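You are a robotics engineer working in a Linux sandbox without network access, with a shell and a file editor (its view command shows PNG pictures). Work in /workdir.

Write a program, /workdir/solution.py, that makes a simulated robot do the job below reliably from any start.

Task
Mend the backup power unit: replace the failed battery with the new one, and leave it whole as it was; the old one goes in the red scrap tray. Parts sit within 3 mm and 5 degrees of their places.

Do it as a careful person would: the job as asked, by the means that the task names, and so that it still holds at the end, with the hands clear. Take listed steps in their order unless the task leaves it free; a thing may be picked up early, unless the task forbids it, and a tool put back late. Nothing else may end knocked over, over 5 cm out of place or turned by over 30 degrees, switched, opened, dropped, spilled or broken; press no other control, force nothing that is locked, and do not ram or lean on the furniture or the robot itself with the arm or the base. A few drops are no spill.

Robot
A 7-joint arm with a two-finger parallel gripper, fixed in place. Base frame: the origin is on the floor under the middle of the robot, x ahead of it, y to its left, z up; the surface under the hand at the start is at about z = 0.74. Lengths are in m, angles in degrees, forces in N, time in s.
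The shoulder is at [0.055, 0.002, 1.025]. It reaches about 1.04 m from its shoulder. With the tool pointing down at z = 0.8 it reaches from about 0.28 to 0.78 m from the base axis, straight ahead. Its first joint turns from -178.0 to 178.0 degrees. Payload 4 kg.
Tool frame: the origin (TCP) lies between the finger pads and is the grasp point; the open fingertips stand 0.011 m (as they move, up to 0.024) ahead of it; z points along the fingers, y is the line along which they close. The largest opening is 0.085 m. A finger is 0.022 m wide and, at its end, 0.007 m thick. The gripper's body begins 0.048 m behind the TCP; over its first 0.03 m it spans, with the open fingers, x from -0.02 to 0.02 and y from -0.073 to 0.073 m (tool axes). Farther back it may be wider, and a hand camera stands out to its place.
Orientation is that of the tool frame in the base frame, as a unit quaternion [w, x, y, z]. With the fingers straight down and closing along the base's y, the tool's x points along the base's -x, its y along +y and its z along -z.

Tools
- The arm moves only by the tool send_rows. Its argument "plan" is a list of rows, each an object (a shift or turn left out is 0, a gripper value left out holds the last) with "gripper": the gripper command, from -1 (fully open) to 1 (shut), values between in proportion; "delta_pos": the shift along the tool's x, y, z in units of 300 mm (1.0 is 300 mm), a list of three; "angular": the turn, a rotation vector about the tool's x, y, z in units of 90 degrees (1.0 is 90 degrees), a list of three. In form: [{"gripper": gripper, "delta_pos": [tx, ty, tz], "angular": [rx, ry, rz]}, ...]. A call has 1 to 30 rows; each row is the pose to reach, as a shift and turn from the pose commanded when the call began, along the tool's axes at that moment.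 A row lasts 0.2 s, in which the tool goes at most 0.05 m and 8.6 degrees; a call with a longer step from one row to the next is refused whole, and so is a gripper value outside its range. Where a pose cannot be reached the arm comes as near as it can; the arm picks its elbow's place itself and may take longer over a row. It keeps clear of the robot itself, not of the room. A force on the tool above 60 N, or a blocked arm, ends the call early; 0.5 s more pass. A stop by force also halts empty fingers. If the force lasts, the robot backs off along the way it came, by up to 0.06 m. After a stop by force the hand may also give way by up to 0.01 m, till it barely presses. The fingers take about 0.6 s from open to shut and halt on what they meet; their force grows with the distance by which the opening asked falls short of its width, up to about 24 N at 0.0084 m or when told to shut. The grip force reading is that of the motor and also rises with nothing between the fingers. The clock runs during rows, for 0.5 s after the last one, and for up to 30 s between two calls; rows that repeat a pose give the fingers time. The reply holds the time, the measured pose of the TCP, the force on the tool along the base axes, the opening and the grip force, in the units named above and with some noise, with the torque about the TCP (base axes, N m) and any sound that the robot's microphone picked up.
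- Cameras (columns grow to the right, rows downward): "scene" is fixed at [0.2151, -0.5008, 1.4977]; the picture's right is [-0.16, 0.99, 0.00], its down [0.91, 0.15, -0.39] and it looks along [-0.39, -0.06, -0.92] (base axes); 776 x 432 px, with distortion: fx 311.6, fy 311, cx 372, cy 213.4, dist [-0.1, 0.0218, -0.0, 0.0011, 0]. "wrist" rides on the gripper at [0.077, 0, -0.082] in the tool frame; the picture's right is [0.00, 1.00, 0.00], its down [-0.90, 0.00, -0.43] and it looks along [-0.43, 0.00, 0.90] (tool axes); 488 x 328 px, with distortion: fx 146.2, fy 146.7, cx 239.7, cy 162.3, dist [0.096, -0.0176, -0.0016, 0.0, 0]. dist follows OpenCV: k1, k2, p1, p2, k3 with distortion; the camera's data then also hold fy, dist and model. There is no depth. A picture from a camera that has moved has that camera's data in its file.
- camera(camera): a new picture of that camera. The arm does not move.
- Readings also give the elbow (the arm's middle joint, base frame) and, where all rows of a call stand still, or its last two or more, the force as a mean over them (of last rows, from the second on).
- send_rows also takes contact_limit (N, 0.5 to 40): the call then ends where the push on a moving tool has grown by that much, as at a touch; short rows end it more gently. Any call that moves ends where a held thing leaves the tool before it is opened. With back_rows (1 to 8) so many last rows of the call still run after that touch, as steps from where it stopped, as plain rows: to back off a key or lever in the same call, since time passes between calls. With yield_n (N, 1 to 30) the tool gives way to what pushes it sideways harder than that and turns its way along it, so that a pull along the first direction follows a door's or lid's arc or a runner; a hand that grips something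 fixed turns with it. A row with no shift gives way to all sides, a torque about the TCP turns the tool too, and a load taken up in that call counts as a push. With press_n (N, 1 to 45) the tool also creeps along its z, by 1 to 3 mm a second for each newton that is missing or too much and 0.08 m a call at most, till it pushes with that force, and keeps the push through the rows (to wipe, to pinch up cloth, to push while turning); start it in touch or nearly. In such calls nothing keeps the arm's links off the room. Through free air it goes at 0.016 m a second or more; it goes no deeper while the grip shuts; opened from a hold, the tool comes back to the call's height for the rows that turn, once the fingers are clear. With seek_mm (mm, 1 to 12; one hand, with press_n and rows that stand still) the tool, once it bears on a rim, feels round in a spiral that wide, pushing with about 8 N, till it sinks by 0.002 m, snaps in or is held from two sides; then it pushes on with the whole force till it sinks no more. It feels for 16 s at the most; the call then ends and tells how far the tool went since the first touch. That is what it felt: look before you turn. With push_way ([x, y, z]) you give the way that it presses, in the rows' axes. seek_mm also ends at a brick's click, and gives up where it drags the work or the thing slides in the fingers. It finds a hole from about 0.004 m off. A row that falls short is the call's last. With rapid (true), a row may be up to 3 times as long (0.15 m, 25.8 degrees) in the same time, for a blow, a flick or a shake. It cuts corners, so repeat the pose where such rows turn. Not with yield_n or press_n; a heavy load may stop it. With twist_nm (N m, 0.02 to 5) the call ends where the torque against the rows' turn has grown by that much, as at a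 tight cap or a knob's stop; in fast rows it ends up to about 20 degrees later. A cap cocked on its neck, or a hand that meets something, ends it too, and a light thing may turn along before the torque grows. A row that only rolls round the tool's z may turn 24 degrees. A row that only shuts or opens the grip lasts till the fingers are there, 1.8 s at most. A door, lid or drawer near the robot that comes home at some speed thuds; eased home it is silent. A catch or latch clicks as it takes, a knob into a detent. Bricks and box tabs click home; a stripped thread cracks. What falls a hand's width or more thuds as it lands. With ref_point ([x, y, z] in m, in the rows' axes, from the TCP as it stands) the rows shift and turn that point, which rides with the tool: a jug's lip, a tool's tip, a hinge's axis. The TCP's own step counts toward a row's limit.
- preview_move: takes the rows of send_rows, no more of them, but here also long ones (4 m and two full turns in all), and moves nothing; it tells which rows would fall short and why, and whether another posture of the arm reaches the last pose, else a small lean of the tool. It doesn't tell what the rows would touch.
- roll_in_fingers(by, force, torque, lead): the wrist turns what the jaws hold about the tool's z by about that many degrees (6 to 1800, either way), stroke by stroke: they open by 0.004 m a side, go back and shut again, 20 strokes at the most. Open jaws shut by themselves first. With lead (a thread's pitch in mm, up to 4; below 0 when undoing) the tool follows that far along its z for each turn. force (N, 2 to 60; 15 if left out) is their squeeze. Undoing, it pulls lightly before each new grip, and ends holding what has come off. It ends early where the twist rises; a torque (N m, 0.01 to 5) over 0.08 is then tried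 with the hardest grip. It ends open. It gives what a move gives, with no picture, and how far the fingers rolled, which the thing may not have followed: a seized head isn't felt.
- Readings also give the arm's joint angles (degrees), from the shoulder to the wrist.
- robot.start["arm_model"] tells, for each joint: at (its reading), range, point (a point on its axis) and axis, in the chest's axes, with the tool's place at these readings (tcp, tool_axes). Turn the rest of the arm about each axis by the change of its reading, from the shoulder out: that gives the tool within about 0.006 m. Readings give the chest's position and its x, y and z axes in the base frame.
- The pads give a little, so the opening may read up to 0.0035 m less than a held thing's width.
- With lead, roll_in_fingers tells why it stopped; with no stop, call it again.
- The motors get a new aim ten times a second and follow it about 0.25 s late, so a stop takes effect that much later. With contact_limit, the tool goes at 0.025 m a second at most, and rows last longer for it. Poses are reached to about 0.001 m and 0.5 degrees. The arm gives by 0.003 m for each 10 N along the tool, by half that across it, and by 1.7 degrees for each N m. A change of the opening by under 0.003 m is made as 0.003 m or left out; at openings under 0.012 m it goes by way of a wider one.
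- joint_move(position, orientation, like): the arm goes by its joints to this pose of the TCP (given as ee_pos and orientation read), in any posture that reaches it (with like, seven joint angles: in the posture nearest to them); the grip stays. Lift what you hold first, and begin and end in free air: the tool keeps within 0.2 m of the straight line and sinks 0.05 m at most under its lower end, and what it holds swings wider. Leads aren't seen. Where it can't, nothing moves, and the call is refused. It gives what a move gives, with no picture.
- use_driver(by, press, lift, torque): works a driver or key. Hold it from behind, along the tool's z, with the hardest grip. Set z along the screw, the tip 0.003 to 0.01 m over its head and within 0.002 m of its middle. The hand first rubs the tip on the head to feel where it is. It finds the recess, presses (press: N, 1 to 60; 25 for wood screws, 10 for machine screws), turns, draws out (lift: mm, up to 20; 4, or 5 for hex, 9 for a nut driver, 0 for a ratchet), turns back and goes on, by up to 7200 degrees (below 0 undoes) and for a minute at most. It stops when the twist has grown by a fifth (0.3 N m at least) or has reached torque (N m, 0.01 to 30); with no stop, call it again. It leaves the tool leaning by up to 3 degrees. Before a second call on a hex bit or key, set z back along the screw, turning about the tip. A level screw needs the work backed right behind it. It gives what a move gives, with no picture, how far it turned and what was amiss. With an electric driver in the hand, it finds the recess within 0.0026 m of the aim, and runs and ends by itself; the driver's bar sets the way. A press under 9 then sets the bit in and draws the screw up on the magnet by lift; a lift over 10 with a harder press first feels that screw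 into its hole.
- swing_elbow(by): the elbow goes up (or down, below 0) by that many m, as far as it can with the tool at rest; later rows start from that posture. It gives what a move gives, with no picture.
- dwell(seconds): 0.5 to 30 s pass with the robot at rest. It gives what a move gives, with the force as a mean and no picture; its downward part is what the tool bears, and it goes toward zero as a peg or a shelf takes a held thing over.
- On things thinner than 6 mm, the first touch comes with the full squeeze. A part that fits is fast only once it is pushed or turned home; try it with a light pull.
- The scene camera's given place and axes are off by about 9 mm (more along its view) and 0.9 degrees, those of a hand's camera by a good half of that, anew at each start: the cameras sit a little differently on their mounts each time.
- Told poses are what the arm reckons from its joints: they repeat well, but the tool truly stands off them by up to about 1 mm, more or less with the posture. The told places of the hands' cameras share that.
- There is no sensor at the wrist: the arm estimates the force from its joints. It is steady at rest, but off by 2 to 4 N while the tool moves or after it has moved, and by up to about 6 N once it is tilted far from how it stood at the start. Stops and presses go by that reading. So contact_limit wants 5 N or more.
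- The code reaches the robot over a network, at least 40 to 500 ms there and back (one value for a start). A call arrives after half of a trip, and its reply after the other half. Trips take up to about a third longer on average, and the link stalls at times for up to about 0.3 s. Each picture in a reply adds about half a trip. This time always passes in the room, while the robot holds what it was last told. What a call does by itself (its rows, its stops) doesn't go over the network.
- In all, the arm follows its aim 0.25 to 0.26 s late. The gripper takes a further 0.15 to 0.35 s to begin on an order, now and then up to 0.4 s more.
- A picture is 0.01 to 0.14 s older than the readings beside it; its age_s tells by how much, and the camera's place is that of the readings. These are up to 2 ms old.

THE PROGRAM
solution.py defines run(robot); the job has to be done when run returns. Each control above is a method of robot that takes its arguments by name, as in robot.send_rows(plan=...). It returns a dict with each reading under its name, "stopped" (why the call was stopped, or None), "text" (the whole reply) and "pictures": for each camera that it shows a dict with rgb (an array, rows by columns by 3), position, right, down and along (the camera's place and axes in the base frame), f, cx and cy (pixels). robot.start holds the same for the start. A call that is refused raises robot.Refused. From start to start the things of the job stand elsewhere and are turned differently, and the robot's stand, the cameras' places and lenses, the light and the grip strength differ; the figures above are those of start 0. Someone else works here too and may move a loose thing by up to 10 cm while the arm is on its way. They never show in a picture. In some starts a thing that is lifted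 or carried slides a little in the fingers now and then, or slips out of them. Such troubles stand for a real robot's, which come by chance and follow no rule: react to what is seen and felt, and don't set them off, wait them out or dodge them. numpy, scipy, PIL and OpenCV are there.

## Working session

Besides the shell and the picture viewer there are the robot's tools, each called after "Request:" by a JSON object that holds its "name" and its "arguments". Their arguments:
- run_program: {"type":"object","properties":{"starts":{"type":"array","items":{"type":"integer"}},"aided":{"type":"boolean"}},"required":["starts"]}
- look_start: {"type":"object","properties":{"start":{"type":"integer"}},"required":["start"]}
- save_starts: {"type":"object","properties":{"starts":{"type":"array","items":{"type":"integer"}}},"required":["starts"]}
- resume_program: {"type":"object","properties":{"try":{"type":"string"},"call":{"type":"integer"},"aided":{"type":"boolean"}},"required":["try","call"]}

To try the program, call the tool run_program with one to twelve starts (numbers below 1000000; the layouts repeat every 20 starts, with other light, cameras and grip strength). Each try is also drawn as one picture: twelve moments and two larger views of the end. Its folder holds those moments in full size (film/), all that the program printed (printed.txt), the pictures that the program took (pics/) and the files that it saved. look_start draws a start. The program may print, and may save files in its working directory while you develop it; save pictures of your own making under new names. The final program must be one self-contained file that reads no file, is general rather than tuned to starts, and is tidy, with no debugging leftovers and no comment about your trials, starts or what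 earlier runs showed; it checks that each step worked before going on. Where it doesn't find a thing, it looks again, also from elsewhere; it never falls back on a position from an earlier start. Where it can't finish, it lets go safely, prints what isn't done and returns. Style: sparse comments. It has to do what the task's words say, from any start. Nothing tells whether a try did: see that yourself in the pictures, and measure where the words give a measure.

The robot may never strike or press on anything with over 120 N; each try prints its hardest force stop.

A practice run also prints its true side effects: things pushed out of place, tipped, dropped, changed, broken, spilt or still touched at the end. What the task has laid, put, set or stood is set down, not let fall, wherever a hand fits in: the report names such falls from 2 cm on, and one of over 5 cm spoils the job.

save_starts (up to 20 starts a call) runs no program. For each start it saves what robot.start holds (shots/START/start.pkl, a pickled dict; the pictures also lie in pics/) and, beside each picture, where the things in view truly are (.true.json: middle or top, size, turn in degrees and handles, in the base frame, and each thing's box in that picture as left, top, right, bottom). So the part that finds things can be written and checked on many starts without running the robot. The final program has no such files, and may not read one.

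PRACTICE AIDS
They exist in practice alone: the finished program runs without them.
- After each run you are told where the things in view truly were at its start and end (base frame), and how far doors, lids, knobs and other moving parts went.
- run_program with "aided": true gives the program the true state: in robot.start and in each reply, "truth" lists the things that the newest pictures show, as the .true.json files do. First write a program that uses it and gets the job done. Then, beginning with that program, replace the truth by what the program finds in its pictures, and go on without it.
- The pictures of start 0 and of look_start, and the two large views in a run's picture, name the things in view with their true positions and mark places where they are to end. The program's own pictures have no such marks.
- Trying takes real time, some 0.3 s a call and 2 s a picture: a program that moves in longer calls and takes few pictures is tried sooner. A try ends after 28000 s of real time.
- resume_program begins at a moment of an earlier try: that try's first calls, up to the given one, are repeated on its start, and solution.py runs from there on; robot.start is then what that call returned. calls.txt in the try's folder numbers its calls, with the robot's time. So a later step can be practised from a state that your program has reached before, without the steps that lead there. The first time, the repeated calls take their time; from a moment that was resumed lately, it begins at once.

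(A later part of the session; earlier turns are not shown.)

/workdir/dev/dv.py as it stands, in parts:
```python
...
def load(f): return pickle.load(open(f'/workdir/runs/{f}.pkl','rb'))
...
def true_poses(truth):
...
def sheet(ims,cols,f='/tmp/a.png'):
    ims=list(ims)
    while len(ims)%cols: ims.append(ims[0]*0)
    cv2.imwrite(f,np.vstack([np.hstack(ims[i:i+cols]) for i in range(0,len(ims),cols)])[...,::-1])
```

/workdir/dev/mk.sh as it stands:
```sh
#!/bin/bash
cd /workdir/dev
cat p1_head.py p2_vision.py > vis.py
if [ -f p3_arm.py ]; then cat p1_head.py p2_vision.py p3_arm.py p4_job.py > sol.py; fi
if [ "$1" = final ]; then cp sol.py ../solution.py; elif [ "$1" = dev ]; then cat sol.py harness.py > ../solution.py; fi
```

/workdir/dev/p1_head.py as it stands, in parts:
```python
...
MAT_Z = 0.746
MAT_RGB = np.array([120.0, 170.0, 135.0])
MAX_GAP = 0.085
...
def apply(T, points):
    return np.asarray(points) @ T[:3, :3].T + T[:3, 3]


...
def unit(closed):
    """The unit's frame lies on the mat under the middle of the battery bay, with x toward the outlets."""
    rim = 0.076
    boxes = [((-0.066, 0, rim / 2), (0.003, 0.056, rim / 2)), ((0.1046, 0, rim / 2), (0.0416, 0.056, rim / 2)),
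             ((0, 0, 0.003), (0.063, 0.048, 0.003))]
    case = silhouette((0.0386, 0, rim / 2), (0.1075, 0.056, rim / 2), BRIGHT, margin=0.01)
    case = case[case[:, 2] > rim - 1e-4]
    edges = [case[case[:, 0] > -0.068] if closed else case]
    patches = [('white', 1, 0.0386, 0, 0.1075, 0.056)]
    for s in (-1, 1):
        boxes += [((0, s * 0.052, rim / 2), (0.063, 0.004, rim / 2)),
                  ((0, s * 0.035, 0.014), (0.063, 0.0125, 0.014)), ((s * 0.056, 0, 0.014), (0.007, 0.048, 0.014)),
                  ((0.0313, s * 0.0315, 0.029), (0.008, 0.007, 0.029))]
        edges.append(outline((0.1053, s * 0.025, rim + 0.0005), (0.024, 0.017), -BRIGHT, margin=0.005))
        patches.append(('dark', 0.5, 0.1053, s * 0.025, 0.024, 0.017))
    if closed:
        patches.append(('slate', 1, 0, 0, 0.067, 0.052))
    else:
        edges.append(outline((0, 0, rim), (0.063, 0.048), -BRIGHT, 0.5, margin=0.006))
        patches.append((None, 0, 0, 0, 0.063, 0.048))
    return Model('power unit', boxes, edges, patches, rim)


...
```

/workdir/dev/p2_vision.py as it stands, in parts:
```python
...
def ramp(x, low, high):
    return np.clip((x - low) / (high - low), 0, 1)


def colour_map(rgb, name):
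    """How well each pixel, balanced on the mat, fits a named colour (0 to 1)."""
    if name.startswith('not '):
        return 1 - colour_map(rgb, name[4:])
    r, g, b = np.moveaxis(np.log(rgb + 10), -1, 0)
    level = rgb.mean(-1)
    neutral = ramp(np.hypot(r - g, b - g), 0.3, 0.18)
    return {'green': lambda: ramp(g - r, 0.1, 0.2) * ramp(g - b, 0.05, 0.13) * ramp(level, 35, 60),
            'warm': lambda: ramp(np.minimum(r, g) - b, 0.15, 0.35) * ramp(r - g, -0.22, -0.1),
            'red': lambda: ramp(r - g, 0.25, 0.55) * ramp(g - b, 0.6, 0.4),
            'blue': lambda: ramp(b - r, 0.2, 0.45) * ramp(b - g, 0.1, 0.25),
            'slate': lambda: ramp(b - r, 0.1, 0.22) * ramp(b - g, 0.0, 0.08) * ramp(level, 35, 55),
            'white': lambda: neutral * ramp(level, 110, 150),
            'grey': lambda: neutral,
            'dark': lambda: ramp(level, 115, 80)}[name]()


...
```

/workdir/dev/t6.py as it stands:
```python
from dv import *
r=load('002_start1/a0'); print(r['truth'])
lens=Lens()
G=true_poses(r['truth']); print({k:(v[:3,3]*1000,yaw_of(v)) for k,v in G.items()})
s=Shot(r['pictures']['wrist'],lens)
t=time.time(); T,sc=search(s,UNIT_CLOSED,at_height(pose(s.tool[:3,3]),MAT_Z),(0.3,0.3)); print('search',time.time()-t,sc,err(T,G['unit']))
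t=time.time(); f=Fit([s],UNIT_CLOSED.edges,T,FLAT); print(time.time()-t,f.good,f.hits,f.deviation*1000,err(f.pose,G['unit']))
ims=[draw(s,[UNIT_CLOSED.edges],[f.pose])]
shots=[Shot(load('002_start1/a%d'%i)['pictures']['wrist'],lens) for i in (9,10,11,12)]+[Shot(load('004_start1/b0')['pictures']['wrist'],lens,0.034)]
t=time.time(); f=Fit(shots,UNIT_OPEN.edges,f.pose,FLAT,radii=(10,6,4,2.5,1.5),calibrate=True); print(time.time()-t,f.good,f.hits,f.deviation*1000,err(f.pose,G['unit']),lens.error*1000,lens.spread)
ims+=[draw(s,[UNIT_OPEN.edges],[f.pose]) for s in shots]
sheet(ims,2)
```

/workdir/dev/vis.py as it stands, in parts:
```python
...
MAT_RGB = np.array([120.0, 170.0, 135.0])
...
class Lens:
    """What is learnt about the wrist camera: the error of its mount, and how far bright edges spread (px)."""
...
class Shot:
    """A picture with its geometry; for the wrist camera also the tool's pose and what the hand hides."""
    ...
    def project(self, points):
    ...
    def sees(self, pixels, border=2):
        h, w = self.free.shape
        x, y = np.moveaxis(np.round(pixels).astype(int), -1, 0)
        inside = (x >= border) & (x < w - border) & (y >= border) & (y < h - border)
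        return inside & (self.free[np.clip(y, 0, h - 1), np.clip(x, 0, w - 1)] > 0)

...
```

View /tmp/a.png

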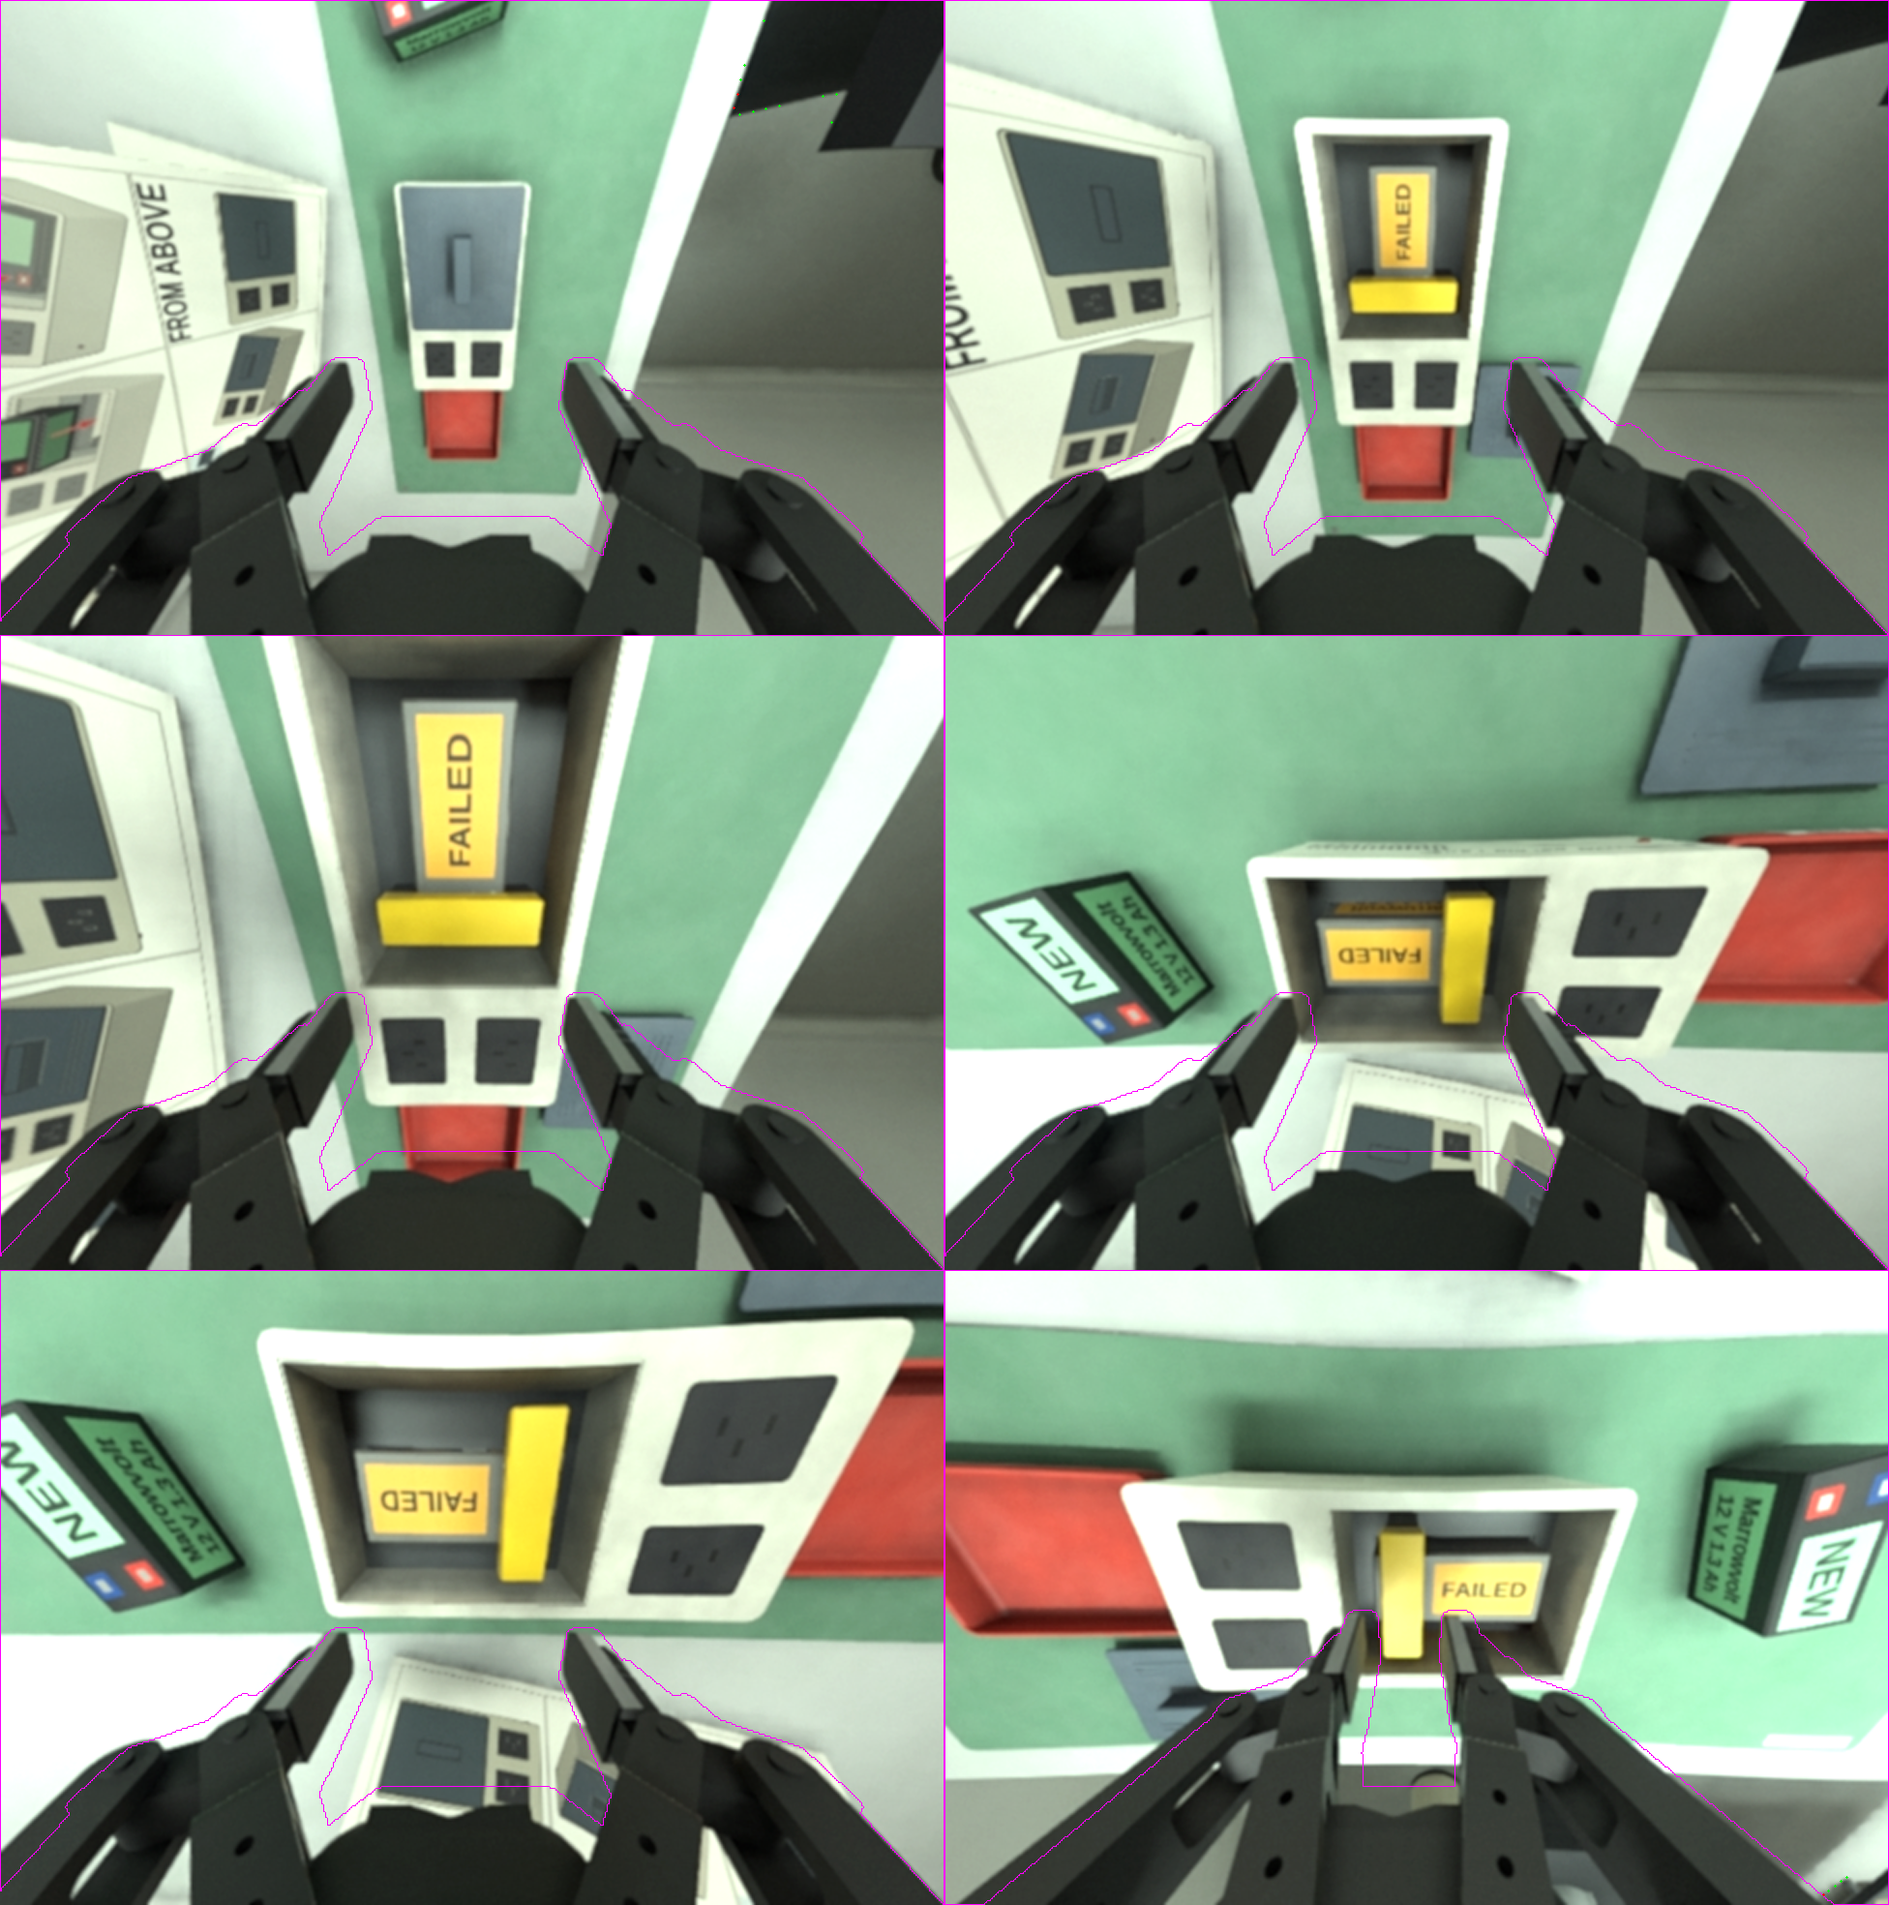

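```bash
cd /workdir/dev; ls ../shots/0 ../shots/0/pics; python - <<'E'
from dv import *
def samp(s,P):
    px=s.project(P); ok=s.sees(px,4)
    if ok.sum()<1: return None
    x,y=np.round(px[ok]).astype(int).T
    return np.median(s.rgb[y,x],0)
for n in range(20):
    st=pickle.load(open(f'../shots/{n}/start.pkl','rb'))
    tr=[]
    for f in glob.glob(f'../shots/{n}/pics/*.true.json'):
        j=json.load(open(f)); tr+=j if isinstance(j,list) else j['things']
    G=true_poses(tr)
    for cam in ('wrist','scene'):
        s=Shot(st['pictures'][cam],Lens() if cam=='wrist' else None)
        if 'unit' not in G: print(n,'no unit'); continue
        U=G['unit']
        out=[]
        for nm,P in [('cover',apply(U,[(a,b,0.079) for a in (-0.04,0,0.04) for b in (-0.025,0.025)])),('mat',apply(U,[(a,b,0) for a in (0,0.1,0.3,-0.3) for b in (0.15,)])),('tray',apply(U,[(a,b,0.004) for a in (0.25,0.27) for b in (-0.01,0.01)])),('table',apply(U,[(a,b,-0.006) for a in (-0.2,-0.1,-0.3) for b in (-0.16,)]))]:
            c=samp(s,P)
            if c is not None:
                l=np.log(c+10); out.append(f'{nm} {c.mean():3.0f} {l[0]-l[1]:5.2f} {l[2]-l[1]:5.2f}')
            else: out.append(nm+' '*16)
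        raw=np.asarray(st['pictures'][cam]['rgb'],np.float32); k=s.rgb.sum((0,1))/raw.sum((0,1))
        print(n,cam,' | '.join(out),MAT_RGB/k)
E
```

```text
../shots/0:
pics
start.pkl

../shots/0/pics:
000_scene.json
000_scene.png
000_scene.true.json
000_wrist.json
000_wrist.png
000_wrist.true.json
0 no unit
0 no unit
1 wrist cover  96 -0.17  0.03 | mat 118 -0.31 -0.22 | tray 105  0.80 -0.18 | table 198 -0.09 -0.07 [135.   180.12 153.1 ]
1 scene cover 139 -0.14  0.01 | mat 141 -0.32 -0.21 | tray 132  0.69 -0.14 | table 241 -0.11 -0.07 [ 94.67 120.55  99.66]
2 no unit
2 no unit
3 wrist cover 116 -0.18  0.03 | mat 129 -0.34 -0.22 | tray  97  0.80 -0.18 | table 243 -0.09 -0.07 [102.   136.76 114.78]
3 scene cover 124 -0.17  0.04 | mat 154 -0.34 -0.22 | tray 116  0.78 -0.16 | table 274 -0.09 -0.06 [ 96.99 128.14 106.88]
4 wrist cover 125 -0.19  0.04 | mat 140 -0.33 -0.22 | tray 120  0.85 -0.18 | table                 [119.25 153.31 131.91]
4 scene cover 151 -0.15  0.02 | mat 145 -0.32 -0.21 | tray 134  0.73 -0.16 | table 213 -0.08 -0.07 [ 93.66 123.56 107.01]
5 wrist cover 101 -0.17  0.04 | mat 122 -0.32 -0.23 | tray                 | table 205 -0.08 -0.06 [107.89 141.89 119.23]
5 scene cover 115 -0.18  0.04 | mat 137 -0.32 -0.23 | tray 118  0.82 -0.18 | table 230 -0.10 -0.05 [102.11 133.2  109.69]
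6 wrist cover 111 -0.19  0.03 | mat 148 -0.33 -0.21 | tray 119  0.81 -0.17 | table                 [107.12 147.89 128.69]
6 scene cover 123 -0.14  0.04 | mat 151 -0.32 -0.20 | tray 128  0.75 -0.13 | table                 [ 83.66 114.77  99.67]
7 wrist cover 135 -0.19  0.03 | mat 157 -0.35 -0.22 | tray 128  0.80 -0.19 | table 270 -0.11 -0.06 [101.12 133.11 115.78]
7 scene cover 122 -0.20  0.05 | mat                 | tray 123  0.87 -0.18 | table 269 -0.10 -0.06 [ 84.78 112.12  96.79]
8 no unit
8 no unit
9 wrist cover 105 -0.17  0.04 | mat 135 -0.33 -0.22 | tray  88  0.81 -0.17 | table 233 -0.06 -0.11 [114.9  151.11 127.23]
9 scene cover 113 -0.17  0.05 | mat 156 -0.33 -0.21 | tray  91  0.89 -0.18 | table 281 -0.08 -0.06 [ 87.99 115.    95.  ]
10 wrist cover  94 -0.17  0.04 | mat 116 -0.31 -0.22 | tray  92  0.87 -0.21 | table 214 -0.07 -0.07 [106.01 139.44 118.13]
10 scene cover 131 -0.18  0.04 | mat 152 -0.34 -0.22 | tray 128  0.79 -0.15 | table 281 -0.10 -0.07 [102.12 141.32 122.01]
11 wrist cover  95 -0.18  0.02 | mat 123 -0.30 -0.22 | tray                 | table 204 -0.06 -0.11 [108.21 157.33 126.99]
11 scene cover 119 -0.15 -0.01 | mat 146 -0.32 -0.21 | tray 126  0.82 -0.18 | table 251 -0.09 -0.08 [106.   143.32 120.23]
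12 wrist cover  63 -0.19  0.01 | mat 151 -0.31 -0.20 | tray 121  0.84 -0.15 | table 234 -0.08 -0.07 [102.9  136.46 112.67]
12 scene cover  86 -0.16  0.04 | mat 149 -0.32 -0.21 | tray 118  0.84 -0.18 | table 229 -0.07 -0.06 [ 95.12 128.43 107.56]
13 wrist cover 101 -0.18  0.04 | mat 147 -0.32 -0.22 | tray  79  0.78 -0.13 | table                 [114.1  150.88 126.44]
13 scene cover 108 -0.16  0.01 | mat 142 -0.33 -0.22 | tray  76  0.82 -0.18 | table 232 -0.07 -0.09 [104.12 137.11 114.21]
14 no unit
14 no unit
15 wrist cover  99 -0.17  0.03 | mat 127 -0.31 -0.22 | tray  91  0.78 -0.20 | table 200 -0.09 -0.02 [161.6  208.76 169.07]
15 scene cover 104 -0.18  0.03 | mat 127 -0.33 -0.21 | tray 102  0.83 -0.18 | table 121 -0.18  0.03 [ 97.11 129.16 110.91]
16 no unit
16 no unit
17 wrist cover  99 -0.17  0.03 | mat 121 -0.30 -0.23 | tray 121  0.58 -0.15 | table 206 -0.07 -0.07 [116.41 151.1  124.55]
17 scene cover 130 -0.16  0.01 | mat 140 -0.33 -0.23 | tray 126  0.76 -0.17 | table 234 -0.09 -0.07 [ 96.89 126.36 104.12]
18 wrist cover  99 -0.16  0.02 | mat 127 -0.32 -0.22 | tray  98  0.79 -0.19 | table 211 -0.07 -0.08 [128.77 168.9  143.89]
18 scene cover 121 -0.19  0.02 | mat 143 -0.32 -0.22 | tray 120  0.77 -0.19 | table                 [103.77 137.88 118.89]
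19 no unit
19 no unit
```

```bash
cd /workdir/dev; python - <<'E'
s=open('p1_head.py').read()
s=s.replace("MAT_RGB = np.array([120.0, 170.0, 135.0])","MAT_RGB = np.array([122.0, 157.0, 135.0])")
s=s.replace("    patches = [('white', 1, 0.0386, 0, 0.1075, 0.056)]","    patches = [('green', 0.5, 0.0386, 0, 0.15, 0.1), ('white', 1, 0.0386, 0, 0.1075, 0.056)]")
open('p1_head.py','w').write(s)
s=open('p2_vision.py').read()
s=s.replace("ramp(b - r, 0.1, 0.22) * ramp(b - g, 0.0, 0.08)","ramp(b - r, 0.08, 0.15) * ramp(b - g, 0.02, 0.06)")
s=s.replace("ramp(g - r, 0.1, 0.2) * ramp(g - b, 0.05, 0.13)","ramp(g - r, 0.1, 0.18) * ramp(g - b, 0.05, 0.11)")
s=s.replace("ramp(np.hypot(r - g, b - g), 0.3, 0.18)","ramp(np.hypot(r - g, b - g), 0.22, 0.14)")
open('p2_vision.py','w').write(s)
E
./mk.sh; python t6.py | tail -3
python - <<'E'
from dv import *
ims=[]
lens=Lens()
for f in ['002_start1/a0','002_start1/a11','004_start1/b3','005_start1/c9']:
    s=Shot(load(f)['pictures']['wrist'],lens)
    row=[np.clip(s.rgb,0,255).astype(np.uint8)]
    for names in (('red','green','slate'),('warm','white','blue'),('dark','grey','dark')):
        row.append((np.stack([colour_map(s.rgb,n) for n in names],-1)*255).astype(np.uint8))
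    ims+=row
sheet(ims,4,'/tmp/b.png')
E
```

```text
search 0.38306260108947754 0.85148346 [-2.73 -2.3   0.    0.    0.  ]
0.014571428298950195 1.0 82 [0.3  0.34 0.   0.   0.   3.58] [-3.75 -3.19  0.   -0.06  0.  ]
0.1497023105621338 0.9380804953560371 606 [ 0.06  0.07  0.    0.    0.    2.14  0.1   0.14  0.07  0.95  1.08  2.07 67.17] [-0.1  -0.58  0.    0.19  0.  ] [-4.16  2.91  0.89  1.33  2.2  -3.79] 0.7263053812231545
```

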